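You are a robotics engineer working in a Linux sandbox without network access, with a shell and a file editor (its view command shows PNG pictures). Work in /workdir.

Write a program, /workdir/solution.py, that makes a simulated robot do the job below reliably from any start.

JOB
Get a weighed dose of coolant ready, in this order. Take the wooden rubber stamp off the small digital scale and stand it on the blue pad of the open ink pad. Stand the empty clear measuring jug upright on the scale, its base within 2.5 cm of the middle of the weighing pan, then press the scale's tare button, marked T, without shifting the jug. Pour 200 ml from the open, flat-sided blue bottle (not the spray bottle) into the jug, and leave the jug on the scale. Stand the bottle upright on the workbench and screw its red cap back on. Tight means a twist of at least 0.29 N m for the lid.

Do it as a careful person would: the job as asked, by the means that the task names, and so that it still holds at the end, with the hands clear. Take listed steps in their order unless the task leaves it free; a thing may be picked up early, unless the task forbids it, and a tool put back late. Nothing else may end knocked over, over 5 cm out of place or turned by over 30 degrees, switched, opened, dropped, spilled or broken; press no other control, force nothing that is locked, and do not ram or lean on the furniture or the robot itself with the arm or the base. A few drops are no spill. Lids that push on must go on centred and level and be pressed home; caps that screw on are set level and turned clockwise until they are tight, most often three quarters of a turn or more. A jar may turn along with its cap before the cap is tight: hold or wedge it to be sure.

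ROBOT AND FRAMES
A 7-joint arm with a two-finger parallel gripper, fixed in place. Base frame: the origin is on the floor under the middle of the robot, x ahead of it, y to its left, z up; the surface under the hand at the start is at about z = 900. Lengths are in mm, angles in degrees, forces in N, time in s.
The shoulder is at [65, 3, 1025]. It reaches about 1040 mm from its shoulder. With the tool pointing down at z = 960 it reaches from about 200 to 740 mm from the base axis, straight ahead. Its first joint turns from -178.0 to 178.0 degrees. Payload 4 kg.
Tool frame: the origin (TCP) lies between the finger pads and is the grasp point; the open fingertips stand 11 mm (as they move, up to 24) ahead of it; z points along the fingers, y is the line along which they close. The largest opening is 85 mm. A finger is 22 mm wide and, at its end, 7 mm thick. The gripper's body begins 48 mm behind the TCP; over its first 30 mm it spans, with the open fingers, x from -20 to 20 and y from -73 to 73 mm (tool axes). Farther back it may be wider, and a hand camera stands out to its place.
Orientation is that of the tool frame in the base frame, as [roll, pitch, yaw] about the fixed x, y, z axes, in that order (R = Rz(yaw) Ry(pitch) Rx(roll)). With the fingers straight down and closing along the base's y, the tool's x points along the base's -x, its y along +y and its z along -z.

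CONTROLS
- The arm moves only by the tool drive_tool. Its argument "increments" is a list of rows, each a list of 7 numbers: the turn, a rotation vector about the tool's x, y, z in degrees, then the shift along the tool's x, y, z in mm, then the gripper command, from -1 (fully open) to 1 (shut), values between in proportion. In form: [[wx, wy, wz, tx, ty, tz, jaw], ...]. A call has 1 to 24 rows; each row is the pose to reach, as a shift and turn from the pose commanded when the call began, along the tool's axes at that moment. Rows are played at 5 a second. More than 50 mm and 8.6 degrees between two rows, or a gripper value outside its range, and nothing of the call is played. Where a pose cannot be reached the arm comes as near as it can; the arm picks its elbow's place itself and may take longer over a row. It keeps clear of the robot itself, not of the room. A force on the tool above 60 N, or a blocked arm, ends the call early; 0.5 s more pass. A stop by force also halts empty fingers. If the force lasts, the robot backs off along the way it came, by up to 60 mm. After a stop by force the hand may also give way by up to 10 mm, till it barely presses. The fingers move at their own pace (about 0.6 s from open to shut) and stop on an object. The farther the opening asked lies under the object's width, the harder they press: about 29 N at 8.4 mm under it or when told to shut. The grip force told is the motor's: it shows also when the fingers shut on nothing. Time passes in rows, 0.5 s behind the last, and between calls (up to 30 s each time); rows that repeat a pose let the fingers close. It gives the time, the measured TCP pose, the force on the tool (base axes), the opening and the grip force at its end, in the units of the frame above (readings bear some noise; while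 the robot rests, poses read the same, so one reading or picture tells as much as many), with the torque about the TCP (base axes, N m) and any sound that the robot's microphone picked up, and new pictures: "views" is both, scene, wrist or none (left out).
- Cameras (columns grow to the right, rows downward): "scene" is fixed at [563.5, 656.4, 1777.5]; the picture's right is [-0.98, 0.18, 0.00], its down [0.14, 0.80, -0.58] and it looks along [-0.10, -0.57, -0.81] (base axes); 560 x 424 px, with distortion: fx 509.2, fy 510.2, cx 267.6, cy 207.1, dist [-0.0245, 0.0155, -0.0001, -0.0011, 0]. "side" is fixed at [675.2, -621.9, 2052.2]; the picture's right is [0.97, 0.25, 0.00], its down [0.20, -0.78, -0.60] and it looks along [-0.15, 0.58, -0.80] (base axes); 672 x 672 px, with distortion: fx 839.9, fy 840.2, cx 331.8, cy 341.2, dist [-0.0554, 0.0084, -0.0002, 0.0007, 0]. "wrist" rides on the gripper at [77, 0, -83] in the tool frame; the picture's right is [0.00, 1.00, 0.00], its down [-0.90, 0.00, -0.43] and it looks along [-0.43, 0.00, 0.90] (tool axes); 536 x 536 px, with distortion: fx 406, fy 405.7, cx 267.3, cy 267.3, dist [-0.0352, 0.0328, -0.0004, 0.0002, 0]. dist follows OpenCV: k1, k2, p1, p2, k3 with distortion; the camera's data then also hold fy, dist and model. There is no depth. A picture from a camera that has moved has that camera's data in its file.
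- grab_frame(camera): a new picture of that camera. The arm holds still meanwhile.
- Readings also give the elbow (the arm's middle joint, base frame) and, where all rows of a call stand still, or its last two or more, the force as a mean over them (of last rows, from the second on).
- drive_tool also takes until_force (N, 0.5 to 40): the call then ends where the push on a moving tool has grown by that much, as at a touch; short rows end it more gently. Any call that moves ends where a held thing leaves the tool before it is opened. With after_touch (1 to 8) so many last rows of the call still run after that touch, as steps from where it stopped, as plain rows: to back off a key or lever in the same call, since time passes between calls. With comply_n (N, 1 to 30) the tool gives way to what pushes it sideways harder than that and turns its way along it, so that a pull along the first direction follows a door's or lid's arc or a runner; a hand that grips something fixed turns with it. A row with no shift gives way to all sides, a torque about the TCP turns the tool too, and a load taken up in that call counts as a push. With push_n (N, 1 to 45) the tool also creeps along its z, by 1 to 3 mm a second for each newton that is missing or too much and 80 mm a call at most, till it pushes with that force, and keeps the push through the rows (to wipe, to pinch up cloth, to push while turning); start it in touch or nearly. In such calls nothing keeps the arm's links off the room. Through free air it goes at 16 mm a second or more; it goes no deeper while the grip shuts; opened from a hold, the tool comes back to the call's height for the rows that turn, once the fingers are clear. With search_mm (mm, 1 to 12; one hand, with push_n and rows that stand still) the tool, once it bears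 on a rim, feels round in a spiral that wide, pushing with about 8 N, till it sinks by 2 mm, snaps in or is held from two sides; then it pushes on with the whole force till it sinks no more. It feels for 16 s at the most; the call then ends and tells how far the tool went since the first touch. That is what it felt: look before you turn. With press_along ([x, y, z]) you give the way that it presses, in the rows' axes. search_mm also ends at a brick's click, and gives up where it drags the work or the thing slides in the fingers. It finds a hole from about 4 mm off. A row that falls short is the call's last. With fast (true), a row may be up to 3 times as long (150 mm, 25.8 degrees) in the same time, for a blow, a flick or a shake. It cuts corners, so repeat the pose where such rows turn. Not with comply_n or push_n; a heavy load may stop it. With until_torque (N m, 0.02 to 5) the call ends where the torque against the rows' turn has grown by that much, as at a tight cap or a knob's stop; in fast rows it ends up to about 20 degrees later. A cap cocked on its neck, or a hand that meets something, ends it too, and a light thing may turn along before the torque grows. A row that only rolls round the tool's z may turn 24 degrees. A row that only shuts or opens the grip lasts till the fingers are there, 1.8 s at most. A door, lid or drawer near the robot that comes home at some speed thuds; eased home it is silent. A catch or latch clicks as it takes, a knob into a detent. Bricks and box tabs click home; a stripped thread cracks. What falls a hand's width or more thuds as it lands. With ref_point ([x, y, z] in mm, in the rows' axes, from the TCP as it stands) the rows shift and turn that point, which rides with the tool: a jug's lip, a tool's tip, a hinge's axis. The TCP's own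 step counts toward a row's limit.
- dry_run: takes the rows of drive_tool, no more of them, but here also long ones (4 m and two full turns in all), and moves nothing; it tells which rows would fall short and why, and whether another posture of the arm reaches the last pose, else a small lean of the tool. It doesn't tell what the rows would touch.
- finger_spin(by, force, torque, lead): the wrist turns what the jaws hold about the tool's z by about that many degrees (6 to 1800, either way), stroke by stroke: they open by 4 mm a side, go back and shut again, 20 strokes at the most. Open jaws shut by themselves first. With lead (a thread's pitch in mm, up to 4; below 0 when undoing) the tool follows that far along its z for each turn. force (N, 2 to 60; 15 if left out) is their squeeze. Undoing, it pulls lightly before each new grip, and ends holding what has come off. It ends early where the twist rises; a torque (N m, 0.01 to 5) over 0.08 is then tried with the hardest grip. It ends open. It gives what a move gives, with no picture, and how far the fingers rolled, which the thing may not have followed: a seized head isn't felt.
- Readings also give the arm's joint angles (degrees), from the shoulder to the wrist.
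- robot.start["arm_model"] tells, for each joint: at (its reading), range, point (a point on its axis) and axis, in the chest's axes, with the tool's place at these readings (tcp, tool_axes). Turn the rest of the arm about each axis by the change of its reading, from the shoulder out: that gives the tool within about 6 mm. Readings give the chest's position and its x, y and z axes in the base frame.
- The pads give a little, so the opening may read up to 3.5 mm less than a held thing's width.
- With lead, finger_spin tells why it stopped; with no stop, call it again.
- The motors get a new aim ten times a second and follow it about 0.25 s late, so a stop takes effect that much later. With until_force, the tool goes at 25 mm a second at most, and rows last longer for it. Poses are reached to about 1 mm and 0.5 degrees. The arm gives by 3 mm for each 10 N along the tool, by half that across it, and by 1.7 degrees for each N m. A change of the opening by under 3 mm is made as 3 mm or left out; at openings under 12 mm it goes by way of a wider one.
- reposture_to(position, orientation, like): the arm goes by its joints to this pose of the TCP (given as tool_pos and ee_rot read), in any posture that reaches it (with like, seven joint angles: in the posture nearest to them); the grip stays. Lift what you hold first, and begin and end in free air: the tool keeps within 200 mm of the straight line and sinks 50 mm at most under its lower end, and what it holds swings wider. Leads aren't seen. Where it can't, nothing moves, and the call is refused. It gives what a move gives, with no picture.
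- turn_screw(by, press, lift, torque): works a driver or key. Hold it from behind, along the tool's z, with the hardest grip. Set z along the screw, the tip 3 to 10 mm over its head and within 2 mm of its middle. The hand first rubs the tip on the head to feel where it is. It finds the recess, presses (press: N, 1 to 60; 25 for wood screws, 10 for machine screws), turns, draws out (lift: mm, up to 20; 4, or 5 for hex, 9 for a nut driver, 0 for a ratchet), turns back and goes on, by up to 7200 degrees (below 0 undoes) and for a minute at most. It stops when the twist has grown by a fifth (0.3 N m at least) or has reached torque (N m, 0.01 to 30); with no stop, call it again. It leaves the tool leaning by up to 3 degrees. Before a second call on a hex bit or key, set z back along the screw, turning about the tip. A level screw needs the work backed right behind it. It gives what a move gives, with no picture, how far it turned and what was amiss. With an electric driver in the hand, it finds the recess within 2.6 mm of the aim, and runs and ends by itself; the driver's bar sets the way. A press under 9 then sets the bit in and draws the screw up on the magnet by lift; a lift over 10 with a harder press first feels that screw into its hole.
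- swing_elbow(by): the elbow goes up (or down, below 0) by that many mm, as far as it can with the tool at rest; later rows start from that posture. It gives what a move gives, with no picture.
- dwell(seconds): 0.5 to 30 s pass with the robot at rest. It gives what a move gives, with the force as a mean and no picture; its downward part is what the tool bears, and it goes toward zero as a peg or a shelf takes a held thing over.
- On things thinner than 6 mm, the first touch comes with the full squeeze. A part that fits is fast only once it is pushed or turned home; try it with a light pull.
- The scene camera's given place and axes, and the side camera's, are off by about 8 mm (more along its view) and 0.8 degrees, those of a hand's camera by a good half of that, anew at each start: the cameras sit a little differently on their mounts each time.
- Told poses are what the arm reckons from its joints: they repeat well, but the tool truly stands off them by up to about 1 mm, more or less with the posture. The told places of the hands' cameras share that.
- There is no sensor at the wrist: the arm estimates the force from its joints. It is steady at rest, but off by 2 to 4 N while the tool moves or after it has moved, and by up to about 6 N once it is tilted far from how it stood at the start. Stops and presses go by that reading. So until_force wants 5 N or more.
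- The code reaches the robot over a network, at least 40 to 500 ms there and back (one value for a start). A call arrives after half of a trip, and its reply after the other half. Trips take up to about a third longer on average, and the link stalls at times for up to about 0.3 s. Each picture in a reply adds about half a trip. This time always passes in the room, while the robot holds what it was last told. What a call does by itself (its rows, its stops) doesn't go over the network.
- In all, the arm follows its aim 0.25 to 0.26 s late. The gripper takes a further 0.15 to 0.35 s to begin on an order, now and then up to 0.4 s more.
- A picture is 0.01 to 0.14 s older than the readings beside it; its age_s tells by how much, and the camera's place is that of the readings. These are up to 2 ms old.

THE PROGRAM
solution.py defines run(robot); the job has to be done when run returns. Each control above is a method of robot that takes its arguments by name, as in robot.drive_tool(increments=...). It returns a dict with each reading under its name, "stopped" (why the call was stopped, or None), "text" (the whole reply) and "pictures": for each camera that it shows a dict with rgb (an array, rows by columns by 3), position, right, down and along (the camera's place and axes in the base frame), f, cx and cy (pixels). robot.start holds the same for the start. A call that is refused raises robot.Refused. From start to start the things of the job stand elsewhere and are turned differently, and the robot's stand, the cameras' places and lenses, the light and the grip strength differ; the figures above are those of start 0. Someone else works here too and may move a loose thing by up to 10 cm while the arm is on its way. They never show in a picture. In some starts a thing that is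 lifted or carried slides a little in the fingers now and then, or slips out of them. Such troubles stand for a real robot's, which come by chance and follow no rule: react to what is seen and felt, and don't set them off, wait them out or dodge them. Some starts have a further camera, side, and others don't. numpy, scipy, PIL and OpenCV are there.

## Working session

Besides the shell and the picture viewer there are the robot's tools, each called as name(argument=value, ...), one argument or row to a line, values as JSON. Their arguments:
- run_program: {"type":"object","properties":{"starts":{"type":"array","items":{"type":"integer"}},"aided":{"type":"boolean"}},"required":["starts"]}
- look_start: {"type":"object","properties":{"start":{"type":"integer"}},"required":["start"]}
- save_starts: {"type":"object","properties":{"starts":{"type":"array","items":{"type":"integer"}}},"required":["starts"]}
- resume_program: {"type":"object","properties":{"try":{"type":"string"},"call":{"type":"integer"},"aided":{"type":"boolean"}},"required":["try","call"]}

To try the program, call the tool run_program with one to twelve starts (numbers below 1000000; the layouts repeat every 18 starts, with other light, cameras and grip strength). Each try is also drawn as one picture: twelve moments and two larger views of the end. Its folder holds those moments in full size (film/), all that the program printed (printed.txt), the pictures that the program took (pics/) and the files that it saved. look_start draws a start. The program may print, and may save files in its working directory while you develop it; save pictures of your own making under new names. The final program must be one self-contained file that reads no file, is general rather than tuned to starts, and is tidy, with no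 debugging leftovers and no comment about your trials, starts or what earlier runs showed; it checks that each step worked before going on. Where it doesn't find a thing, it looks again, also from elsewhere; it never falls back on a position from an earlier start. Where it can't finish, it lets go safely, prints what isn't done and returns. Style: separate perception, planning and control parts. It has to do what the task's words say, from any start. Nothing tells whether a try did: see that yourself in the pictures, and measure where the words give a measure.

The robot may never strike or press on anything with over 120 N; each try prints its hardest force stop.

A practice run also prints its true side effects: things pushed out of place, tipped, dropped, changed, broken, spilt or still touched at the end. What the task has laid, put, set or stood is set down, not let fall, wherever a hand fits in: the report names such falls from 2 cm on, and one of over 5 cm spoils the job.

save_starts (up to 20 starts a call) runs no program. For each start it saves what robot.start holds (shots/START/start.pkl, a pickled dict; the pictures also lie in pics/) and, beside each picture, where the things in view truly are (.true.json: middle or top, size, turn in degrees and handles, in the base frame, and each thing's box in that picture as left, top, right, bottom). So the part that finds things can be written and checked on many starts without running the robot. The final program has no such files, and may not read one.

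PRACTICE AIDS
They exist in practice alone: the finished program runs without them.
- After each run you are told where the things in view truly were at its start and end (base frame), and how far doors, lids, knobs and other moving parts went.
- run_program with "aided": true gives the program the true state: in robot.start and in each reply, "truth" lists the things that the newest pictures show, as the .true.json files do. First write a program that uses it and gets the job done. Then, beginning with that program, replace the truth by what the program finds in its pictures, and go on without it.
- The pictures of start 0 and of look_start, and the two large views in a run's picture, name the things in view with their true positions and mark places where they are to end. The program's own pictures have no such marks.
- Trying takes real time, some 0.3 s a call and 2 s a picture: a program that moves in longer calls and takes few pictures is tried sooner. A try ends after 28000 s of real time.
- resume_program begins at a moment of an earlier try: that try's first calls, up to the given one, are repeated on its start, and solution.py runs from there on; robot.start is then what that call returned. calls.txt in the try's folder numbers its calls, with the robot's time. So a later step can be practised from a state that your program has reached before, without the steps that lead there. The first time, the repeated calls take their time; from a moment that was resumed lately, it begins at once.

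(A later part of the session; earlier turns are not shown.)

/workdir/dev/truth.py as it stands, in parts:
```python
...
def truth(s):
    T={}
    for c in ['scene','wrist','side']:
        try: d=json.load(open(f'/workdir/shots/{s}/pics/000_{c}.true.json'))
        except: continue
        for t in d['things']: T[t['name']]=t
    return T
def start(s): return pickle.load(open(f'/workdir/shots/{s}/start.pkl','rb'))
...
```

```bash
cd /workdir && cat dev/base0.py dev/kin0.py dev/cam0.py dev/ba.py dev/truth.py dev/ovl.py
```

```text
import numpy as np, cv2, json, pickle, time
from scipy.spatial.transform import Rotation as Ro
np.set_printoptions(precision=2,suppress=True,linewidth=200)
def unit(v):
    v=np.asarray(v,float); return v/np.linalg.norm(v)
def rot(axis,deg): return Ro.from_rotvec(unit(axis)*np.radians(deg)).as_matrix()
def heading(a): return np.array([np.cos(np.radians(a)),np.sin(np.radians(a)),0.])
Z=np.array([0,0,1.])
def down(yaw,lean=0):
    """fingers down, camera on the -heading side; lean>0 swings the fingers toward the heading"""
    return rot(Z,yaw)@rot([0,1,0],-lean)@np.diag([-1.,1,-1])
class Arm:
    def __init__(s,robot):
        s.r=robot; s.jaw=-1.; s.n=0; s.log=[]; s.take(robot.start)
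        if robot.start['finger_force']>5: s.jaw=1.
    def take(s,rep):
        s.rep=rep
        if 'tool_pos' in rep:
            s.p=np.array(rep['tool_pos'],float); s.R=Ro.from_euler('xyz',rep['ee_rot'],degrees=True).as_matrix()
        if 'truth' in rep and rep['truth']:
            t=rep['truth']; t=t['things'] if isinstance(t,dict) else t
            if not hasattr(s,'T'): s.T={}
            for x in t: s.T[x['name']]=x
        return rep
    def show(s,tag):
        r=s.rep; print(tag,r.get('clock'),r.get('tool_pos'),r.get('ee_rot'),'F',r.get('wrist_force'),'M',r.get('moment'),'gap',r.get('finger_gap'),r.get('finger_force'),'q',r.get('joint angles'),r.get('stopped'))
    def rows(s,poses):
        return [[*np.degrees(Ro.from_matrix(s.R.T@R).as_rotvec()).tolist(),*(s.R.T@(p-s.p)).tolist(),s.jaw] for p,R in poses]
    def follow(s,poses,**kw):
        for i in range(0,len(poses),20):
            s.take(s.r.drive_tool(increments=s.rows(poses[i:i+20]),**kw))
            if s.rep['stopped']: break
        return s.rep
    def move(s,p=None,R=None,mm=35,deg=6.5,**kw):
        p=s.p if p is None else np.asarray(p,float); R=s.R if R is None else R
        w=Ro.from_matrix(s.R.T@R).as_rotvec()
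        n=int(max(1,np.ceil(np.linalg.norm(p-s.p)/mm),np.ceil(np.degrees(np.linalg.norm(w))/deg)))
        return s.follow([(s.p+(p-s.p)*k/n,s.R@Ro.from_rotvec(w*k/n).as_matrix()) for k in range(1,n+1)],**kw)
    def grip(s,gap,n=2):
        s.jaw=float(np.clip(1-2*gap/85,-1,1)); return s.take(s.r.drive_tool(increments=[[0]*6+[s.jaw]]*n))
    def jump(s,p,R,like=None):
        kw={} if like is None else dict(like=[float(x) for x in like])
        return s.take(s.r.reposture_to(position=[float(x) for x in p],orientation=Ro.from_matrix(R).as_euler('xyz',degrees=True).tolist(),**kw))
    def snap(s,cam='wrist',tag=''):
        rep=s.r.grab_frame(camera=cam); old=s.rep; s.take(rep); s.rep=old; s.last=rep
        pic=dict(rep['pictures'][cam]); pic.update(p=s.p.copy(),R=s.R.copy(),cam=cam,tag=tag,T=dict(getattr(s,'T',{})),q=old.get('joint angles'),gap=old.get('finger_gap'))
        pickle.dump(pic,open(f'snap{s.n:03d}.pkl','wb')); s.n+=1
        return pic
SH=np.array([60.,0,1024.8]);LU,LF,LT=420.76,314.34,309.5
LO=np.array([-175,-126,-175,2,-175,-117,-175.]);HI=np.array([175,126,175,145,175,117,175.])
def zyz(M,s):
    b=np.arccos(np.clip(M[2,2],-1,1))*s
    return np.arctan2(s*M[1,2],s*M[0,2]),b,np.arctan2(s*M[2,1],-s*M[2,0])
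def ik(p,R,psi=0,s2=1,s6=1):
    w=p-R[:,2]*LT-SH; d=np.linalg.norm(w); u=w/d
    c=(d*d-LU**2-LF**2)/(2*LU*LF)
    if abs(c)>1: return None
    q4=np.arccos(c); al=np.arccos((d*d+LU**2-LF**2)/(2*d*LU))
    up=unit(Z-u*u[2]); n=rot(u,psi)@up
    e=u*np.cos(al)+n*np.sin(al); y=np.cross(n,u)
    M=np.c_[np.cross(y,e),y,e]; q1,q2,q3=zyz(M,s2)
    W=(M@rot([0,1,0],np.degrees(q4))).T@R@np.diag([-1,-1,1.]); q5,q6,q7=zyz(W,s6)
    return np.degrees([q1,q2,-q3,q4,-q5,q6,-q7])
def best(p,R,near=None):
    out=[]
    for psi in range(-90,91,10):
        for s6 in(1,-1):
            q=ik(np.asarray(p,float),R,psi,1,s6)
            if q is not None:
                m=np.minimum(q-LO,HI-q).min()
                out.append((min(m,25)-abs(psi)*.1,q))
    return max(out,key=lambda x:x[0])[1]
PT=np.array([[60,0,-128.4],[60,-5.38,0],[60,-11.78,210.38],[60,-5.4,420.76],[60,1.0,629.2],[60,1.2,735.1],[60,1.35,902.6]])+[0,0,1024.8]
AX=np.array([[0,0,1],[0,1,0],[0,0,-1],[0,1,0],[0,0,-1],[0,1,0],[0,0,-1.]])
def fk(q):
    R=np.eye(3);t=np.zeros(3)
    for i in range(7):
        Ri=rot(AX[i],q[i]); t=t+R@(PT[i]-Ri@PT[i]);R=R@Ri
    return R@np.array([60,1.38,1044.6+1024.8])+t,R@np.diag([-1,-1,1.])
def dev(q0,q1):
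    P=np.array([fk(q0+(q1-q0)*t)[0] for t in np.linspace(0,1,30)])
    d=P[-1]-P[0]; t=np.clip((P-P[0])@d/max(d@d,1e-9),0,1)
    return np.linalg.norm(P-P[0]-t[:,None]*d,axis=1).max(), min(P[0,2],P[-1,2])-P[:,2].min()
def hand(yaw,lean=0): return rot(Z,yaw)@rot([0,1,0],-lean)@np.diag([1.,-1,-1])
def goq(a,q,step=70):
    q=np.array(q,float); q0=np.array(a.rep['joint angles']); n=int(np.ceil(np.abs(q-q0).max()/step))
    for k in range(1,n+1):
        qq=q0+(q-q0)*k/n; p,R=fk(qq); a.jump(p,R,qq)
def go(a,p,R): goq(a,best(p,R)); a.move(p,R)
import numpy as np,cv2,pickle,glob
def load(run): return [pickle.load(open(f,'rb')) for f in sorted(glob.glob(f'/workdir/runs/{run}*/snap*.pkl'))]
def proj(c,P):
    P=np.asarray(P,float); M=np.array([c['right'],c['down'],c['along']]); X=(P-c['position'])@M.T
    x=X[...,0]/X[...,2];y=X[...,1]/X[...,2];k1,k2,p1,p2,k3=c['dist'];r=x*x+y*y;g=1+k1*r+k2*r*r
    return np.stack([c['f']*(x*g+2*p1*x*y+p2*(r+2*x*x))+c['cx'],c['fy']*(y*g+p1*(r+2*y*y)+2*p2*x*y)+c['cy']],-1)
def plane(c,o,u,v,ur,vr,s,grid=None):
    U,V=np.meshgrid(np.arange(ur[0],ur[1],1/s),np.arange(vr[0],vr[1],1/s))
    px=proj(c,np.asarray(o)+U[...,None]*np.asarray(u)+V[...,None]*np.asarray(v)).astype(np.float32)
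    im=cv2.remap(np.ascontiguousarray(c['rgb'][:,:,::-1]),px[...,0],px[...,1],cv2.INTER_CUBIC)
    if grid:
        ov=im.copy()
        for a in range(int(np.ceil(ur[0]/grid))*grid,int(ur[1]),grid):
            x=int((a-ur[0])*s);cv2.line(ov,(x,0),(x,9999),(0,255,0),1);cv2.putText(im,str(a),(x+1,10),0,.35,(0,255,255),1);cv2.putText(ov,str(a),(x+1,10),0,.35,(0,255,255),1)
        for a in range(int(np.ceil(vr[0]/grid))*grid,int(vr[1]),grid):
            x=int((a-vr[0])*s);cv2.line(ov,(0,x),(9999,x),(0,255,0),1);cv2.putText(im,str(a),(1,x-2),0,.35,(0,255,255),1);cv2.putText(ov,str(a),(1,x-2),0,.35,(0,255,255),1)
        im=cv2.addWeighted(im,.7,ov,.3,0)
    return im
def ray(c,uv):
    K=np.array([[c['f'],0,c['cx']],[0,c['fy'],c['cy']],[0,0,1]])
    n=cv2.undistortPoints(np.asarray(uv,float).reshape(-1,1,2),K,np.array(c['dist'],float)).reshape(-1,2)
    d=np.c_[n,np.ones(len(n))]@np.array([c['right'],c['down'],c['along']]); return d/np.linalg.norm(d,axis=1)[:,None]
def tri(obs):
    A=np.zeros((3,3));b=np.zeros(3)
    for c,uv in obs:
        d=ray(c,uv)[0];M=np.eye(3)-np.outer(d,d);A+=M;b+=M@c['position']
    return np.linalg.solve(A,b)
import sys; sys.path.insert(0,'/workdir/dev')
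from cam0 import *
from scipy.spatial.transform import Rotation as Ro
from scipy.optimize import least_squares
np.set_printoptions(precision=2,suppress=True,linewidth=200)
def fixc(c,x):
    M=np.array([c['right'],c['down'],c['along']]); u,_,v=np.linalg.svd(M); M=u@v
    d=dict(c); d['position']=c['position']+x[:3]@M
    d['right'],d['down'],d['along']=Ro.from_rotvec(np.radians(x[3:6])).as_matrix().T@M; return d
def hit(c,uv,z):
    d=ray(c,uv); return c['position']+d*((z-c['position'][2])/d[:,2])[:,None]
def ba(S,freez=False):
    x=np.zeros(7)
    for it in range(3):
        X,Y=np.meshgrid(np.arange(0,1000.),np.arange(-600,900.));P=np.stack([X,Y,X*0+900+x[6]],-1);G=[]
        for c in S:
            d=fixc(c,x);u=proj(d,P).astype(np.float32);u[((P-d['position'])@d['along'])<.7*np.linalg.norm(P-d['position'],axis=-1)]=-9
            im=np.log(c['rgb'].astype(np.float32)+4);b=cv2.GaussianBlur(im,(0,0),1.5)
            w=((b[...,0]-b[...,2]>.2)&(b[...,0]-b[...,2]<.75)&(b[...,1]>4.3)).astype(np.uint8)
            g=cv2.remap(im.mean(2),u[...,0],u[...,1],cv2.INTER_LINEAR);m=cv2.erode(cv2.remap(w,u[...,0],u[...,1],cv2.INTER_NEAREST),np.ones((45,45)))
            g=cv2.GaussianBlur(g,(0,0),1.2)-cv2.GaussianBlur(g,(0,0),5)
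            G.append((np.clip(128+g*900,0,255).astype(np.uint8),m,d))
        obs=[]
        for i in range(len(S)):
            for j in range(i):
                m=G[i][1]&G[j][1]
                if m.sum()<2000: continue
                p=cv2.goodFeaturesToTrack(G[i][0],25,.15,25,mask=m,blockSize=9)
                if p is None: continue
                q,st,e=cv2.calcOpticalFlowPyrLK(G[i][0],G[j][0],p,None,winSize=(25,25),maxLevel=1 if it==0 else 0)
                k=(st.ravel()>0)&(np.linalg.norm(p-q,axis=2).ravel()<(14 if it==0 else 3))
                if k.sum()<2: continue
                f=lambda p:np.c_[p[k,0]+[0,-600],np.full(k.sum(),900+x[6])]
                obs.append((i,j,proj(G[i][2],f(p)),proj(G[j][2],f(q))))
        def res(x):
            C=[fixc(c,x) for c in S]
            return np.concatenate([(hit(C[i],a,900+x[6])-hit(C[j],b,900+x[6]))[:,:2].ravel() for i,j,a,b in obs]+[[x[6]*(0.01 if freez else 100)]])
        r=least_squares(res,x,loss='soft_l1',f_scale=.4);x=r.x;print(x,len(r.fun),np.median(np.abs(r.fun)))
    return x
if __name__=='__main__':
    S=[c for c in load('002') if c['cam']=='wrist']; S5=load('005')
    S=S[::2]+[S5[i] for i in (0,3,4,5,11,14,15)]+load('007')[:2]
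    ba(S,True); np.save('/workdir/tmp/cal0.npy',ba(S))
import json,glob,pickle,sys
import numpy as np
def truth(s):
    T={}
    for c in ['scene','wrist','side']:
        try: d=json.load(open(f'/workdir/shots/{s}/pics/000_{c}.true.json'))
        except: continue
        for t in d['things']: T[t['name']]=t
    return T
def start(s): return pickle.load(open(f'/workdir/shots/{s}/start.pkl','rb'))
if __name__=='__main__':
  allo={}
  for s in range(18):
    T=truth(s); st=start(s)
    p=np.array(T['bench scale pan']['top'][:2]); a=T['bench scale pan']['yaw']+90
    c,sn=np.cos(np.radians(a)),np.sin(np.radians(a)); R=np.array([[c,-sn],[sn,c]])
    f=lambda q:tuple(int(round(x)) for x in R.T@(np.array(q[:2])-p))
    g=lambda n:(f(T[n].get('centre',T[n].get('top'))),int(T[n].get('yaw',a)-a),int(np.hypot(*T[n].get('centre',T[n].get('top'))[:2]))) if n in T else None
    print(s,'a',int(a),'base',f([0,0]),'pan r',int(np.hypot(*p)),'bottle',g('coolant bottle'),'jug',g('measuring jug'),'ink',g('ink'),'lid',g('lid'), 'tcp',f(st['tool_pos']),int(st['tool_pos'][2]))
    for n in T:
        if n not in('coolant bottle','measuring jug','ink'):
            t=T[n]
            allo.setdefault(n,set()).add((g(n)[:2],tuple(t.get('size',())),tuple(t.get('foot_top_z',())),tuple((f(h),h[2]) for h in t.get('handles',[])),(f(t['pivot']),t['pivot'][2]) if 'pivot' in t else None))
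  for n,v in allo.items(): print(n,list(v)[:2])
import sys; sys.path.insert(0,'/workdir/dev')
from cam0 import *; from mont import mont; from truth import *
import itertools
def bench(T):
    p=np.array(T['bench scale pan']['top']);a=np.radians(T['bench scale pan']['yaw']+90)
    R=np.array([[np.cos(a),-np.sin(a),0],[np.sin(a),np.cos(a),0],[0,0,1]]);p[2]=900
    return lambda P:np.asarray(P,float)@R.T+p,R
def box(im,c,f,lo,hi,col,k):
    for ax in range(3):
        for b in itertools.product((0,1),repeat=2):
            a=[0,0,0];o=[i for i in range(3) if i!=ax]
            for i,bb in zip(o,b): a[i]=(lo,hi)[bb][i]
            e=list(a);a[ax]=lo[ax];e[ax]=hi[ax]
            u=(proj(c,f([a,e]))+.5)*k
            if np.abs(u).max()<5000: cv2.line(im,tuple(u[0].astype(int)),tuple(u[1].astype(int)),col,1)
if __name__=='__main__':
  B=[((30,350,0),(205,630,100)),((5,378,60),(30,602,85)),((-152,395,30),(10,585,75)),((135,375,90),(185,605,205)),((180,432,165),(260,548,195)),
   ((-125,750,0),(135,905,45)),((-80,770,0),(125,870,260)),((-30,770,200),(5,800,490)),((355,540,0),(516,950,330)),((385,-215,0),(475,-125,240))]
  ims=[]
  for s,cam in[(0,'side'),(9,'side'),(5,'scene'),(1,'side'),(13,'scene'),(6,'side')]:
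    T=truth(s);c=start(s)['pictures'][cam];f,_=bench(T);k=1.0 if cam=='side' else 1.2
    im=cv2.resize(c['rgb'][:,:,::-1],None,fx=k,fy=k)
    for lo,hi in B: box(im,c,f,lo,hi,(0,255,0),k)
    box(im,c,lambda P:P,(-120,100,850),(-80,140,1500),(0,0,255),k)
    ims.append(im[:520])
  mont(ims,'/workdir/tmp/a.png',3)
```

View /workdir/start0/pics/000_side.png

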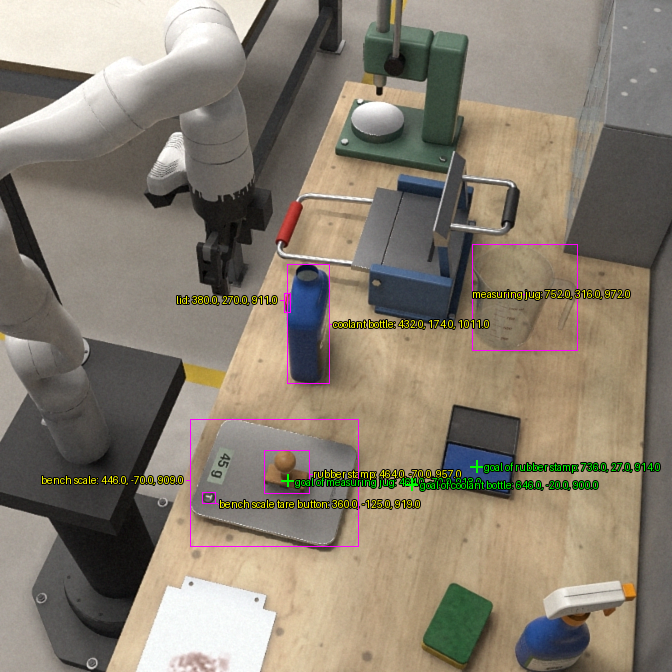

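View /workdir/start0/pics/000_scene.png

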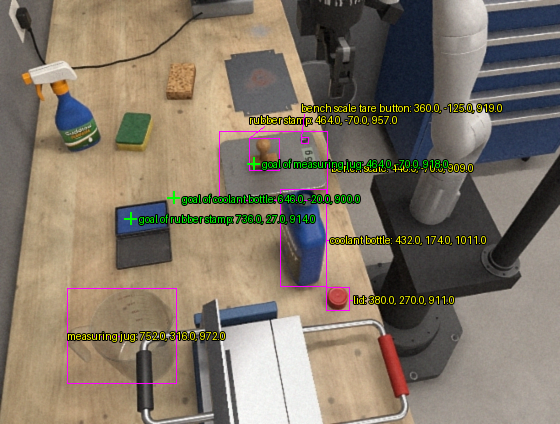

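```bash
cd /workdir && python dev/truth.py 2>&1 | head -70; cat dev/e3.py dev/e4.py dev/e5.py dev/e6.py dev/snaps.py dev/mont.py
```

```text
0 a 0 base (-464, 70) pan r 469 bottle ((-32, 244), 97, 465) jug ((288, 386), 0, 815) ink ((272, 97), 1, 736) lid ((-84, 340), 0, 466) tcp (-90, 113) 1256
1 a 0 base (-414, 20) pan r 414 bottle ((-107, 243), 94, 379) jug ((215, 162), 0, 644) ink ((419, -15), 6, 833) lid None tcp (-44, -49) 1256
2 a -45 base (-414, 120) pan r 431 bottle ((-66, 178), 110, 352) jug ((264, 409), 0, 737) ink ((247, 134), 37, 662) lid None tcp (-72, -35) 1256
3 a 0 base (-414, -180) pan r 451 bottle ((1, 181), 37, 550) jug ((218, 179), 0, 726) ink ((345, -16), 5, 776) lid ((-84, 340), 0, 615) tcp (-270, 167) 1255
4 a 45 base (-464, 470) pan r 660 bottle ((87, 245), 107, 594) jug ((322, 285), 0, 806) ink ((305, 54), -225, 874) lid ((-83, 339), 0, 402) tcp (-6, 507) 1255
5 a 0 base (-364, 520) pan r 634 bottle ((-16, 184), 25, 483) jug ((315, 263), 0, 726) ink ((405, 82), -156, 884) lid ((-84, 340), 0, 332) tcp (13, 521) 1256
6 a 45 base (-414, 520) pan r 664 bottle ((-25, 166), 118, 525) jug ((170, 274), 0, 633) ink ((258, -8), 40, 854) lid ((-83, 339), 0, 376) tcp (-38, 512) 1256
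7 a 0 base (-314, -80) pan r 324 bottle ((2, 300), 72, 494) jug ((336, 435), 0, 829) ink ((337, 38), 58, 661) lid ((-84, 340), 0, 478) tcp (-32, 283) 1255
8 a 45 base (-414, 520) pan r 664 bottle ((35, 255), -129, 521) jug ((322, 243), 0, 785) ink ((319, 57), 133, 866) lid ((-83, 339), 0, 376) tcp (19, 430) 1256
9 a 45 base (-414, 120) pan r 431 bottle ((-42, 153), 11, 373) jug ((318, 416), 0, 789) ink ((223, 93), -25, 637) lid ((-84, 340), 0, 396) tcp (-82, 297) 1255
10 a 45 base (-465, 70) pan r 469 bottle ((11, 296), 98, 526) jug ((311, 412), 0, 847) ink ((317, 156), 130, 786) lid None tcp (-189, -183) 1129
11 a 45 base (-464, 470) pan r 660 bottle ((-24, 187), -55, 522) jug ((177, 247), 0, 678) ink ((247, 47), -150, 827) lid ((-83, 339), 0, 402) tcp (-130, 297) 1256
12 a 45 base (-414, 320) pan r 523 bottle ((13, 234), -161, 435) jug ((325, 395), 0, 742) ink ((312, -4), -80, 794) lid ((-84, 340), 0, 330) tcp (-139, 64) 1256
13 a 0 base (-364, -130) pan r 386 bottle ((103, 324), -2, 651) jug ((427, 161), 0, 842) ink ((189, 61), -136, 585) lid ((-84, 340), 0, 547) tcp (-58, 213) 1255
14 a 0 base (-364, 470) pan r 594 bottle ((62, 202), 150, 503) jug ((263, 233), 0, 670) ink ((172, 55), -172, 677) lid ((-84, 340), 0, 308) tcp (-119, 185) 1256
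15 a 45 base (-414, 470) pan r 626 bottle ((-45, 246), -23, 431) jug ((151, 308), 0, 587) ink ((259, 123), 120, 756) lid ((-84, 340), 0, 354) tcp (-171, 183) 1256
16 a -45 base (-414, 120) pan r 431 bottle ((16, 192), 159, 436) jug ((286, 438), 0, 768) ink ((315, -23), 20, 743) lid ((-84, 340), 0, 396) tcp (-40, 88) 1255
17 a 45 base (-414, 470) pan r 626 bottle ((-18, 158), -39, 504) jug ((146, 266), 0, 595) ink ((305, 21), 55, 847) lid None tcp (-306, 110) 1256
rubber stamp [(((0, 0), 0), (62.0, 32.0, 78.0), (918.0, 996.0), (((0, 0), 979.0),), None)]
bench scale pan [(((0, 0), -90), (146.0, 140.0), (), (), None)]
bench scale tare button [(((-105, -55), 0), (), (), (((-105, -55), 921.0),), None), (((-103, -55), 0), (), (), (((-103, -55), 921.0),), None)]
workbench top [(((182, 50), -90), (1888.0, 668.0), (), (), None), (((182, 51), -90), (1888.0, 668.0), (), (), None)]
bench scale [(((-18, 1), -90), (170.0, 220.0, 18.0), (900.0, 918.0), (), None), (((-18, 0), -90), (170.0, 220.0, 18.0), (900.0, 918.0), (), None)]
lid [(((-83, 339), 0), (40.0, 40.0, 22.0), (900.0, 922.0), (), None), (((-84, 340), 0), (40.0, 40.0, 22.0), (900.0, 922.0), (), None)]
thick steel plate [(((-38, -290), 91), (240.0, 160.0, 3.0), (900.0, 903.0), (), None)]
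folder clamp [(((173, 489), 0), (), (), (((245, 489), 1080.0),), ((163, 489), 994.0)), (((172, 490), 0), (), (), (((244, 490), 1080.0),), ((162, 490), 994.0))]
press lever [(((-13, 785), 0), (), (), (((-13, 785), 1340.0),), ((-13, 785), 1110.0))]
folder bending handle [(((-37, 490), 0), (), (), (((-138, 490), 945.0),), ((52, 490), 980.0)), (((-36, 490), 0), (), (), (((-138, 490), 945.0),), ((52, 491), 980.0))]
press ram [(((-47, 829), 0), (), (), (), None), (((-48, 830), 0), (), (), (), None)]
marking die [(((-47, 829), 0), (), (), (), None), (((-48, 830), 0), (), (), (), None)]
sanding block [(((161, -310), 80), (110.0, 62.0, 30.0), (900.0, 930.0), (), None)]
def run(robot):
    a=Arm(robot)
    goq(a,[20,5,20,62,0,110,70]); go(a,[464,-70,1100],hand(0,0)); a.show('over stamp'); a.snap(tag='stamp')
    a.grip(60); a.move([464,-70,982]); a.grip(0,4); a.show('grip'); a.snap(tag='held')
    a.move([464,-70,1060]); a.show('lift'); a.snap(tag='lift')
    a.move([736,27,1000],hand(0,0)); a.show('over ink')
    a.move([736,27,970],until_force=5); a.show('down'); print(a.rep['text'])
    a.grip(70,4); a.move([690,20,1080],hand(0,10)); a.snap(tag='ink')
    # jug
    c=np.array([738,316,1045.])
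    go(a,[660,270,1230],hand(25,35)); a.snap(tag='jug')
    ph=-100; n=heading(ph); p=c+n*58.5-Z*10
    R=rot(np.cross(Z,n),4)@hand(ph+90,25)
    go(a,p-R[:,2]*90,R); a.show('pre'); a.snap(tag='jug'); a.grip(40)
    a.move(p,R); a.show('at'); a.snap(tag='jug at'); a.grip(0,4); a.show('grip'); a.snap(tag='jug held')
    a.move(p+[10,-30,20]);a.show('lift'); a.move(p+[-20,-160,130]); a.show('lift'); a.snap(tag='jug lift'); a.snap('side'); print(a.T['measuring jug'])
    t=p-c+[468,-70,1063]; a.move(t+[120,0,110]); a.move(t+Z*12); a.show('over'); a.move(t-Z*8,until_force=5); a.show('down'); a.snap('side'); print(a.T['measuring jug'])
    a.grip(40,4); a.move(t+Z*120); a.grip(85); a.move([380,-90,1200],hand(0,15)); a.snap(tag='placed');print(a.T['measuring jug'])
    # tare
    b=np.array([360,-125,921.]); R=rot(heading(118),-12)@hand(28,0); a.grip(0)
    a.move(b-R[:,2]*200,R); a.move(b-R[:,2]*40,R); a.show('pre'); a.snap(tag='tare'); a.move(b-R[:,2]*16,R,until_force=6); a.show('press'); print(a.rep['text'])
    a.move(b-R[:,2]*200,R); a.grip(85); a.move([380,-90,1200],hand(0,15)); a.snap(tag='tared')
    # neck
    m=np.array([432,174,1123.]); a.move(m+[0,-20,90],hand(97,10)); a.snap(tag='neck'); a.move(m+[0,0,50],hand(97,0)); a.snap(tag='neck'); a.grip(55)
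    a.move(m+Z*0,until_force=6); a.show('at neck'); a.take(robot.dwell(seconds=1)); a.show('dwell'); a.grip(0,4); a.show('grip'); a.snap(tag='neck held')
    a.move(a.p+Z*15); a.take(robot.dwell(seconds=1)); a.show('lifted'); a.snap('side'); print(a.T['coolant bottle'])
    a.take(robot.dwell(seconds=5)); a.show('lifted'); a.snap('side'); print(a.T['coolant bottle'])
    a.move(a.p-Z*15); a.show('down'); a.grip(85,4); a.move(m+Z*100)
def run(robot):
    a=Arm(robot)
    B=np.array([432,174,900.]); hd=-83; R=hand(hd,82); g=B+Z*92-heading(hd)*14.5
    go(a,B+Z*330,hand(hd,30))
    a.move(g-R[:,2]*80+Z*190,hand(hd,70)); a.move(g-R[:,2]*85+Z*60,hand(hd,80)); a.move(g-R[:,2]*80,R); a.show('pre'); a.snap(tag='pre')
    a.move(g-R[:,2]*10,R); a.move(g,R); a.show('at'); a.grip(0,4); a.show('grip'); a.snap(tag='grip')
    Rb=a.R.T@rot(Z,hd); lip=a.R.T@(B+Z*218+heading(hd)*17-a.p)
    a.move(a.p+Z*120); a.show('lift')
    J=np.array([473,-72,1063.]); H=-75; h=heading(H)
    def pose(t):
        R=rot(Z,H)@rot([0,1,0],t)@rot(Z,10)@Rb.T
        back=np.interp(t,[0,30,45],[130,55,15]); up=np.interp(t,[0,30,45,60,90],[130,125,112,88,58])
        return J-h*back+Z*up-R@lip,R
    a.move(*pose(0))
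    for t in [15,30,40,45,50,53,56,59,62,65,67,69,71,73,75]:
        a.move(*pose(t),deg=2); a.snap(tag=f'{t}'); print(t,a.rep['clock'],a.rep['ee_rot'],a.T['coolant bottle']['tilt'],a.rep['wrist_force'])
        if 'heard' in a.rep['text']: print(a.rep['text'].split('heard')[1])
        if t>=56:
            a.take(robot.dwell(seconds=4)); a.snap(tag=f'{t} +4s'); print('   ',a.rep['wrist_force'])
    a.snap('side');a.snap('scene')
    a.move(*pose(55),deg=2); a.snap(tag='back'); print(a.T['measuring jug'])
def extra(a):
    return [l for l in a.rep['text'].split('\n') if l.split(':')[0] not in('clock','tool_pos','ee_rot','wrist_force','moment','finger_gap','finger_force','joint angles','elbow','chest position','chest axes') and not l.startswith('joints allow')]
def run(robot):
    a=Arm(robot)
    B=np.array([432,174,900.]); C=np.array([380,270,900.])
    a.move([360,300,1200],hand(140,0)); a.move([380,270,1060],hand(170,12)); a.show('over'); a.snap(tag='cap')
    a.grip(60); R=hand(170,0); a.move(C+Z*29,R,until_force=8); a.show('at'); a.grip(0,4); a.show('grip'); a.snap(tag='held')
    a.move(C+Z*280); a.move(B+Z*280,hand(185,0)); a.show('over'); a.snap(tag='over'); a.move(B+Z*258,hand(185,0)); a.snap(tag='over'); print(a.T['lid'])
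    a.move(B+Z*215,until_force=6); a.show('touch'); a.snap(tag='touch'); print(a.T['lid'],extra(a))
    for k in range(4):
        a.take(robot.drive_tool(increments=[[0,0,10*i,0,0,0,1] for i in range(1,9)],push_n=15,until_torque=.4)); a.show('turn'); a.snap(tag='turn'); print(a.T['lid'],a.T['coolant bottle'],extra(a))
        if a.rep['stopped']: break
    for k in range(4):
        if a.rep['stopped']: break
        if k==0:
            a.take(robot.drive_tool(increments=[[0,0,0,0,0,-4,1]])); a.grip(60,3); a.take(robot.drive_tool(increments=[[0,0,-20*i,0,0,0,a.jaw] for i in range(1,17)])); a.grip(0,4); a.show('regrip')
        a.take(robot.drive_tool(increments=[[0,0,10*i,0,0,0,1] for i in range(1,9)],push_n=15,until_torque=.4)); a.show('turn'); a.snap(tag='turn'); print(a.T['lid'],a.T['coolant bottle'],extra(a))
def extra(a):
    return [l[:60] for l in a.rep['text'].split('\n') if l.split(':')[0] not in('clock','tool_pos','ee_rot','wrist_force','moment','finger_gap','finger_force','joint angles','elbow','chest position','chest axes') and not l.startswith('joints allow')]
def run(robot):
    a=Arm(robot)
    def st(tag):
        r=a.rep;L=a.T['lid'];B=a.T['coolant bottle']
        print(tag,r['tool_pos'],r['ee_rot'],r['wrist_force'],r['moment'],r['finger_gap'],'rel',(L['yaw']-B['yaw'])%360,'bottle',B['yaw'],B['tilt'],L['foot_top_z'][0],extra(a))
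    a.take(robot.drive_tool(increments=[[0,0,0,0,0,-4,1]])); a.grip(60,3); a.take(robot.drive_tool(increments=[[0,0,-20*i,0,0,0,a.jaw] for i in range(1,14)])); a.move([433,174,1134]); a.grip(0,4); a.snap(); st('regrip')
    for push in (10,20,28,35,40,45):
        a.take(robot.drive_tool(increments=[[0,0,0,0,0,0,1]]*8,push_n=push,views='wrist')); st(f'push {push}')
        for k in range(3):
            a.take(robot.drive_tool(increments=[[0,0,2*i,0,0,0,1] for i in range(1,6)],push_n=push,views='wrist')); st('   turn')
        a.take(robot.drive_tool(increments=[[0,0,0,0,0,0,1]]*5)); st('   rest')
import sys,pickle,glob,cv2
sys.path.insert(0,'/workdir/dev')
from mont import mont
d=sys.argv[1]; cols=int(sys.argv[2]); w=int(sys.argv[3])
fs=sorted(glob.glob(f'/workdir/runs/{d}*/**/snap*.pkl',recursive=True))
idx=[int(x) for x in sys.argv[4:]] or range(len(fs))
P=[pickle.load(open(fs[i],'rb')) for i in idx]
mont([p['rgb'][:,:,::-1].copy() for p in P],'/workdir/tmp/a.png',cols,w or None,labels=[f"{i} {p.get('tag','')}" for i,p in zip(idx,P)])
import sys,cv2,numpy as np
def mont(files,out,cols=3,w=None,labels=None):
    ims=[cv2.imread(f) if isinstance(f,str) else f for f in files]
    if w: ims=[cv2.resize(i,(w,int(i.shape[0]*w/i.shape[1])),interpolation=cv2.INTER_AREA if w<i.shape[1] else cv2.INTER_CUBIC) for i in ims]
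    H=max(i.shape[0] for i in ims);W=max(i.shape[1] for i in ims)
    rows=(len(ims)+cols-1)//cols
    o=np.zeros((rows*H,cols*W,3),np.uint8)
    for k,i in enumerate(ims):
        i=i.copy()
        if labels: cv2.putText(i,str(labels[k]),(4,16),0,0.55,(0,255,255),2)
        o[k//cols*H:k//cols*H+i.shape[0],k%cols*W:k%cols*W+i.shape[1]]=i
    cv2.imwrite(out,o)
if __name__=='__main__':
    out=sys.argv[1];cols=int(sys.argv[2]);w=int(sys.argv[3])
    fs=sys.argv[4:]
    mont(fs,out,cols,w or None,labels=[f[-26:-4] for f in fs])
```

```bash
cd /workdir && python dev/snaps.py 008 3 420 0 1 5 10 19 25 && python -c "
import sys;sys.path.insert(0,'dev')
from truth import *
import numpy as np
for s in range(18):
    st=start(s);T=truth(s);c=st['pictures']['scene'];p=np.array(c['position']);a=np.array(c['along']);h=p+a*(900-p[2])/a[2]
    az=lambda q:int(np.degrees(np.arctan2(q[1],q[0]-60)))
    print(s,st['chest position'],np.round(st['joint angles']).astype(int),'aim',az(h),'tcp',az(st['tool_pos']),[az(T[n].get('centre',T[n].get('top'))) for n in ['bench scale tare button','ink','measuring jug','coolant bottle','lid','folder bending handle'] if n in T],list(st['pictures']))
print(start(0)['arm_model'])
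"
```

```text
0 [0.1, 0.1, 1024.8] [121 -20  80  65  22 116 148] aim 5 tcp 7 [-22, 2, 24, 25, 40] ['scene', 'wrist', 'side']
1 [-0.1, -0.1, 1024.9] [  33    4   51   65   -3  113 -163] aim -9 tcp -12 [-16, -2, 14, 42] ['scene', 'wrist', 'side']
2 [0.1, 0.1, 1024.7] [-68  10  15  57  -3 114 -99] aim -65 tcp -78 [-84, -47, -23, -42] ['scene', 'wrist', 'side']
3 [-0.0, 0.2, 1024.8] [ 77  10   1  57   0 114 104] aim 52 tcp 76 [26, 13, 32, 45, 62] ['scene', 'wrist', 'side']
4 [0.1, 0.0, 1024.8] [ 59  20   7  43  -3 117 126] aim 36 tcp 55 [-11, 17, 34, 25, 30, 54] ['scene', 'wrist', 'side']
5 [0.1, -0.1, 1024.9] [115 -22  77  65  24 118 153] aim -22 tcp 0 [-70, -31, -22, -49, -39, -6] ['scene', 'wrist', 'side']
6 [0.1, -0.0, 1024.7] [ 54   6   4  61   0 113 130] aim 27 tcp 50 [-18, 7, 24, 3, 19, 47] ['scene', 'wrist', 'side']
7 [-0.1, 0.1, 1024.8] [ 59  20   1  42   0 118 122] aim 57 tcp 58 [9, 11, 41, 56, 67, 69] ['scene', 'wrist', 'side']
8 [-0.1, -0.1, 1024.9] [ 35  15  -4  50   1 115 141] aim 22 tcp 38 [-18, 13, 26, 16, 19, 47] ['scene', 'wrist', 'side']
9 [-0.0, -0.0, 1024.9] [ 83  10   1  56   0 114  98] aim 77 tcp 82 [18, 46, 71, 57, 87, 95] ['scene', 'wrist', 'side']
10 [-0.1, -0.1, 1024.7] [  72   34  119   93  -31  103 -136] aim 47 tcp 2 [30, 54, 72, 76] ['scene', 'wrist', 'side']
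11 [-0.1, -0.0, 1024.8] [  4   5 -20  63   2 113 157] aim 26 tcp 20 [-11, 15, 28, 13, 30, 54] ['scene', 'wrist', 'side']
12 [-0.0, -0.1, 1024.8] [117 -22  77  66  24 118 150] aim 21 tcp 2 [-6, 22, 54, 38, 57] ['scene', 'wrist', 'side']
13 [-0.1, 0.0, 1024.9] [ 60  20  12  43  -4 118 129] aim 17 tcp 54 [20, 21, 21, 48, 64, 66] ['scene', 'wrist', 'side']
14 [0.2, -0.1, 1024.7] [ -46    7   14   61   -2  113 -121] aim -20 tcp -57 [-69, -41, -22, -36, -30, 4] ['scene', 'wrist', 'side']
15 [-0.1, 0.0, 1024.8] [  55    5   70   65   -5  113 -167] aim -13 tcp -5 [-16, 19, 32, 15, 28, 55] ['scene', 'wrist', 'side']
16 [-0.0, 0.1, 1024.7] [ -42    7   20   60   -2  113 -119] aim -67 tcp -57 [-84, -60, -22, -40, -13] ['scene', 'wrist', 'side']
17 [-0.0, 0.0, 1024.9] [  -8    4   29   63   -2  113 -144] aim 21 tcp -33 [-16, 13, 27, 7] ['scene', 'wrist', 'side']
{'at': [121.04, -19.5, 79.86, 65.44, 21.58, 116.33, 148.14], 'range': [[-175.0, 175.0], [-126.0, 126.0], [-175.0, 175.0], [2.0, 145.0], [-175.0, 175.0], [-117.0, 117.0], [-175.0, 175.0]], 'point': [[60.0, 0.0, -128.4], [64.6, 2.8, 0.0], [106.3, -54.1, 198.3], [138.5, -109.8, 398.7], [293.0, -6.9, 493.6], [373.5, 43.3, 540.8], [373.8, 43.5, 373.3]], 'axis': [[0.0, 0.0, 1.0], [-0.8568, -0.5156, 0.0], [-0.1721, 0.286, -0.9427], [-0.6293, 0.7043, 0.3286], [-0.7608, -0.4721, -0.4453], [-0.5269, 0.8499, -0.0007], [-0.002, -0.0004, 1.0]], 'slides': [False, False, False, False, False, False, False], 'tcp': [374.1, 43.5, 231.3], 'tool_axes': [[-1.0, 0.0011, -0.002], [0.0011, 1.0, 0.0004], [0.002, 0.0004, -1.0]]}
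```

View /workdir/tmp/a.png

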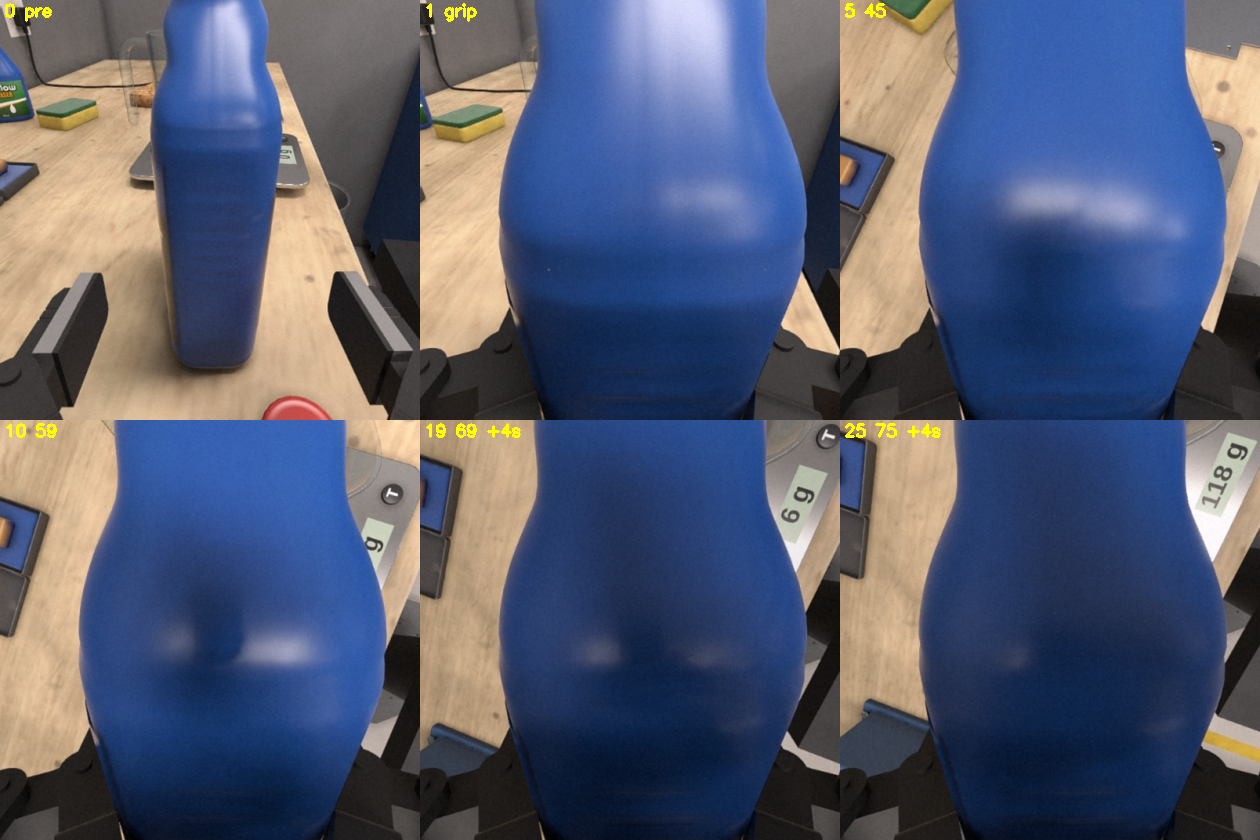

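```bash
cd /workdir && df -h . | tail -1; ls runs/009_start0 runs/009_start0/pics | head -50; du -sh runs/*; tail -12 runs/009_start0/calls.txt; cat runs/009_start0/pics/$(ls runs/009_start0/pics | grep json | head -1); tail -30 runs/010_start0/printed.txt | cut -c1-220
```

```text
/dev/vda        252G  1.7G   80G   2% /
runs/009_start0:
calls.txt
film
film.png
pics
printed.txt
snap000.pkl
snap001.pkl
snap002.pkl
snap003.pkl
snap004.pkl
snap005.pkl
snap006.pkl
snap007.pkl
snap008.pkl
snap009.pkl
snap010.pkl
snap011.pkl
snap012.pkl
solution.py

runs/009_start0/pics:
085_wrist.json
085_wrist.png
091_wrist.json
091_wrist.png
095_wrist.json
095_wrist.png
097_wrist.json
097_wrist.png
099_wrist.json
099_wrist.png
102_wrist.json
102_wrist.png
104_wrist.json
104_wrist.png
106_wrist.json
106_wrist.png
109_wrist.json
109_wrist.png
116_wrist.json
116_wrist.png
119_wrist.json
119_wrist.png
121_wrist.json
121_wrist.png
123_wrist.json
123_wrist.png
28M	runs/002_start0
8.5M	runs/003_start0
15M	runs/004_start0
32M	runs/005_start0
4.3M	runs/006_start0
42M	runs/007_start0
41M	runs/008_start0
21M	runs/009_start0
16M	runs/010_start0
89 123.8 s drive_tool
90 126.0 s drive_tool
91 131.8 s drive_tool
92 133.8 s drive_tool
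93 136.5 s drive_tool
94 136.6 s grab_frame
95 139.3 s drive_tool
96 139.5 s grab_frame
97 142.2 s drive_tool
98 142.4 s grab_frame
99 145.1 s drive_tool
100 145.2 s grab_frame
{"position": [324.6, 280.8, 1157.2], "right": [0.1749, 0.9846, 0.0003], "down": [0.9588, -0.1703, 0.2275], "along": [0.224, -0.0394, -0.9737], "f": 406.0, "cx": 267.3, "cy": 267.3, "fy": 405.7, "dist": [-0.0352, 0.0328, -0.0004, 0.0002, 0], "model": "radial", "age_s": 0.035}push 10 [432.8, 174.0, 1134.1] [179.6, 0.1, 125.0] [0.5, -0.9, 10.6] [-0.23, 0.44, -0.01] 39.2 rel 24.0 bottle 31.0 0 1105.0 ['mean force: [0.94, -0.3, 9.92]']
   turn [432.0, 174.9, 1134.0] [179.6, 0.1, 115.4] [-0.1, -0.1, 10.5] [-0.16, 0.43, 0.26] 39.2 rel 24.0 bottle 22.0 0 1105.0 []
   turn [432.4, 174.1, 1134.1] [179.6, 0.1, 105.5] [-2.0, 0.0, 11.3] [-0.15, 0.0, 0.2] 39.2 rel 24.0 bottle 12.0 0 1105.0 []
   turn [432.3, 174.6, 1134.1] [179.6, 0.0, 95.6] [-2.3, -0.7, 10.1] [0.06, 0.0, 0.26] 39.2 rel 24.0 bottle 2.0 0 1105.0 []
   rest [432.3, 174.6, 1134.1] [179.6, 0.0, 95.5] [-2.2, -0.7, 10.1] [0.06, 0.0, 0.24] 39.2 rel 24.0 bottle 2.0 0 1105.0 ['mean force: [-2.28, -0.7, 10.1]']
push 20 [432.3, 174.5, 1134.1] [179.6, 0.0, 95.6] [-1.1, -2.0, 18.1] [0.0, 0.12, 0.31] 39.2 rel 24.0 bottle 2.0 0 1105.0 ['mean force: [-1.26, -1.45, 19.23]']
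   turn [431.8, 175.0, 1134.0] [179.5, -0.3, 85.6] [-2.5, -0.8, 20.5] [-0.1, 0.29, 0.31] 39.2 rel 22.0 bottle -6.0 0 1105.0 []
   turn [432.3, 174.5, 1134.0] [179.6, -0.4, 75.7] [0.7, 1.3, 19.0] [-0.31, 0.28, 0.31] 39.2 rel 21.0 bottle -15.0 0 1105.0 []
   turn [432.0, 175.3, 1134.0] [179.6, -0.5, 65.6] [0.2, -0.1, 21.2] [-0.02, 0.17, 0.36] 39.2 rel 20.0 bottle -25.0 0 1105.0 []
   rest [432.0, 175.3, 1134.0] [179.5, -0.5, 65.5] [0.2, -0.1, 21.1] [-0.02, 0.18, 0.32] 39.2 rel 20.0 bottle -25.0 0 1105.0 ['mean force: [0.15, -0.09, 21.21]']
push 28 [432.1, 175.3, 1133.9] [179.5, -0.4, 65.5] [-1.2, -0.8, 28.6] [-0.01, 0.56, 0.32] 39.2 rel 20.0 bottle -25.0 0 1105.0 ['mean force: [-0.39, -0.79, 27.19]']
   turn [432.1, 176.2, 1133.8] [179.3, -0.8, 55.6] [-0.8, 0.3, 25.9] [0.1, 0.19, 0.44] 39.6 rel 18.0 bottle -32.0 0 1105.0 []
   turn [432.6, 176.6, 1133.6] [179.4, -1.0, 46.0] [-1.5, -1.8, 28.6] [0.32, -0.04, 0.52] 39.6 rel 16.0 bottle -40.0 0 1105.0 []
   turn [432.3, 176.3, 1133.5] [179.5, -1.4, 35.8] [-1.7, -0.5, 28.7] [-0.15, -0.13, 0.46] 39.2 rel 16.0 bottle -50.0 0 1104.0 []
   rest [432.3, 176.3, 1133.5] [179.6, -1.4, 35.6] [-1.8, -0.4, 28.6] [-0.14, -0.08, 0.37] 39.2 rel 16.0 bottle -50.0 0 1104.0 ['mean force: [-1.68, -0.38, 28.53]']
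push 35 [432.2, 176.2, 1133.3] [179.6, -1.7, 35.5] [-2.2, -0.8, 35.9] [-0.09, -0.12, 0.3] 39.2 rel 16.0 bottle -50.0 0 1104.0 ['mean force: [-1.99, -0.75, 34.36]']
   turn [432.2, 176.4, 1126.1] [-180.0, -1.5, 25.3] [-1.9, 1.2, 29.1] [-0.12, -0.04, 0.16] 39.6 rel 15.0 bottle -50.0 0 1105.0 []
   turn [432.8, 177.0, 1123.4] [-179.7, -1.7, 15.8] [-0.9, 3.5, 33.2] [-0.28, -0.15, 0.41] 39.2 rel 15.0 bottle -56.0 0 1104.0 []
   turn [433.7, 177.2, 1120.3] [-179.6, -1.9, 5.6] [0.1, 0.7, 33.2] [0.01, -0.06, 0.41] 38.8 rel 15.0 bottle -59.0 0 1104.0 []
   rest [433.6, 177.1, 1120.2] [-179.6, -1.8, 5.4] [-0.1, 1.1, 32.8] [-0.04, -0.02, 0.32] 38.8 rel 15.0 bottle -59.0 0 1104.0 ['mean force: [-0.06, 1.09, 32.91]']
push 40 [433.6, 176.9, 1117.4] [-179.5, -1.9, 4.9] [-0.1, 1.1, 37.9] [-0.03, -0.04, 0.08] 38.8 rel 15.0 bottle -59.0 0 1104.0 ['mean force: [-0.37, 1.03, 37.81]']
   turn [432.8, 177.3, 1113.5] [-179.3, -1.9, -4.4] [-1.2, 0.4, 38.1] [-0.07, 0.27, 0.17] 40.0 rel 15.0 bottle -60.0 0 1105.0 []
   turn [433.0, 178.0, 1113.1] [-179.3, -2.1, -14.4] [-2.1, 1.7, 38.9] [-0.06, -0.15, 0.36] 39.6 rel 15.0 bottle -63.0 0 1105.0 []
   turn [435.0, 177.1, 1113.2] [-179.1, -1.9, -24.4] [0.0, 4.5, 40.4] [-0.75, -0.29, 0.36] 39.2 rel 15.0 bottle -70.0 0 1105.0 []
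   rest [435.0, 177.0, 1113.2] [-179.1, -1.9, -24.6] [0.0, 4.5, 40.3] [-0.74, -0.27, 0.29] 39.2 rel 15.0 bottle -70.0 0 1105.0 ['mean force: [-0.03, 4.51, 40.25]']
push 45 [435.2, 177.1, 1113.2] [-179.1, -2.0, -24.7] [0.0, 3.7, 44.2] [-0.79, -0.21, 0.21] 39.2 rel 15.0 bottle -70.0 0 1105.0 ['mean force: [-0.01, 3.49, 44.5]']
   turn [435.3, 175.3, 1113.1] [-179.1, -1.8, -33.9] [0.8, 0.8, 45.1] [-0.85, -0.1, 0.52] 39.6 rel 15.0 bottle -78.0 0 1104.0 []
   turn [434.4, 173.8, 1112.9] [-179.1, -1.7, -44.0] [-0.4, -0.2, 44.4] [-1.06, 0.21, 0.46] 39.6 rel 15.0 bottle -88.0 0 1104.0 []
   turn [433.5, 173.7, 1112.6] [-179.2, -1.2, -54.1] [-2.4, -3.0, 45.1] [-0.51, 0.11, 0.68] 39.6 rel 15.0 bottle -98.0 0 1105.0 []
   rest [433.5, 173.7, 1112.6] [-179.1, -1.2, -54.3] [-2.5, -2.3, 45.4] [-0.63, 0.24, 0.59] 39.6 rel 15.0 bottle -98.0 0 1104.0 ['mean force: [-2.49, -2.43, 45.39]']
```

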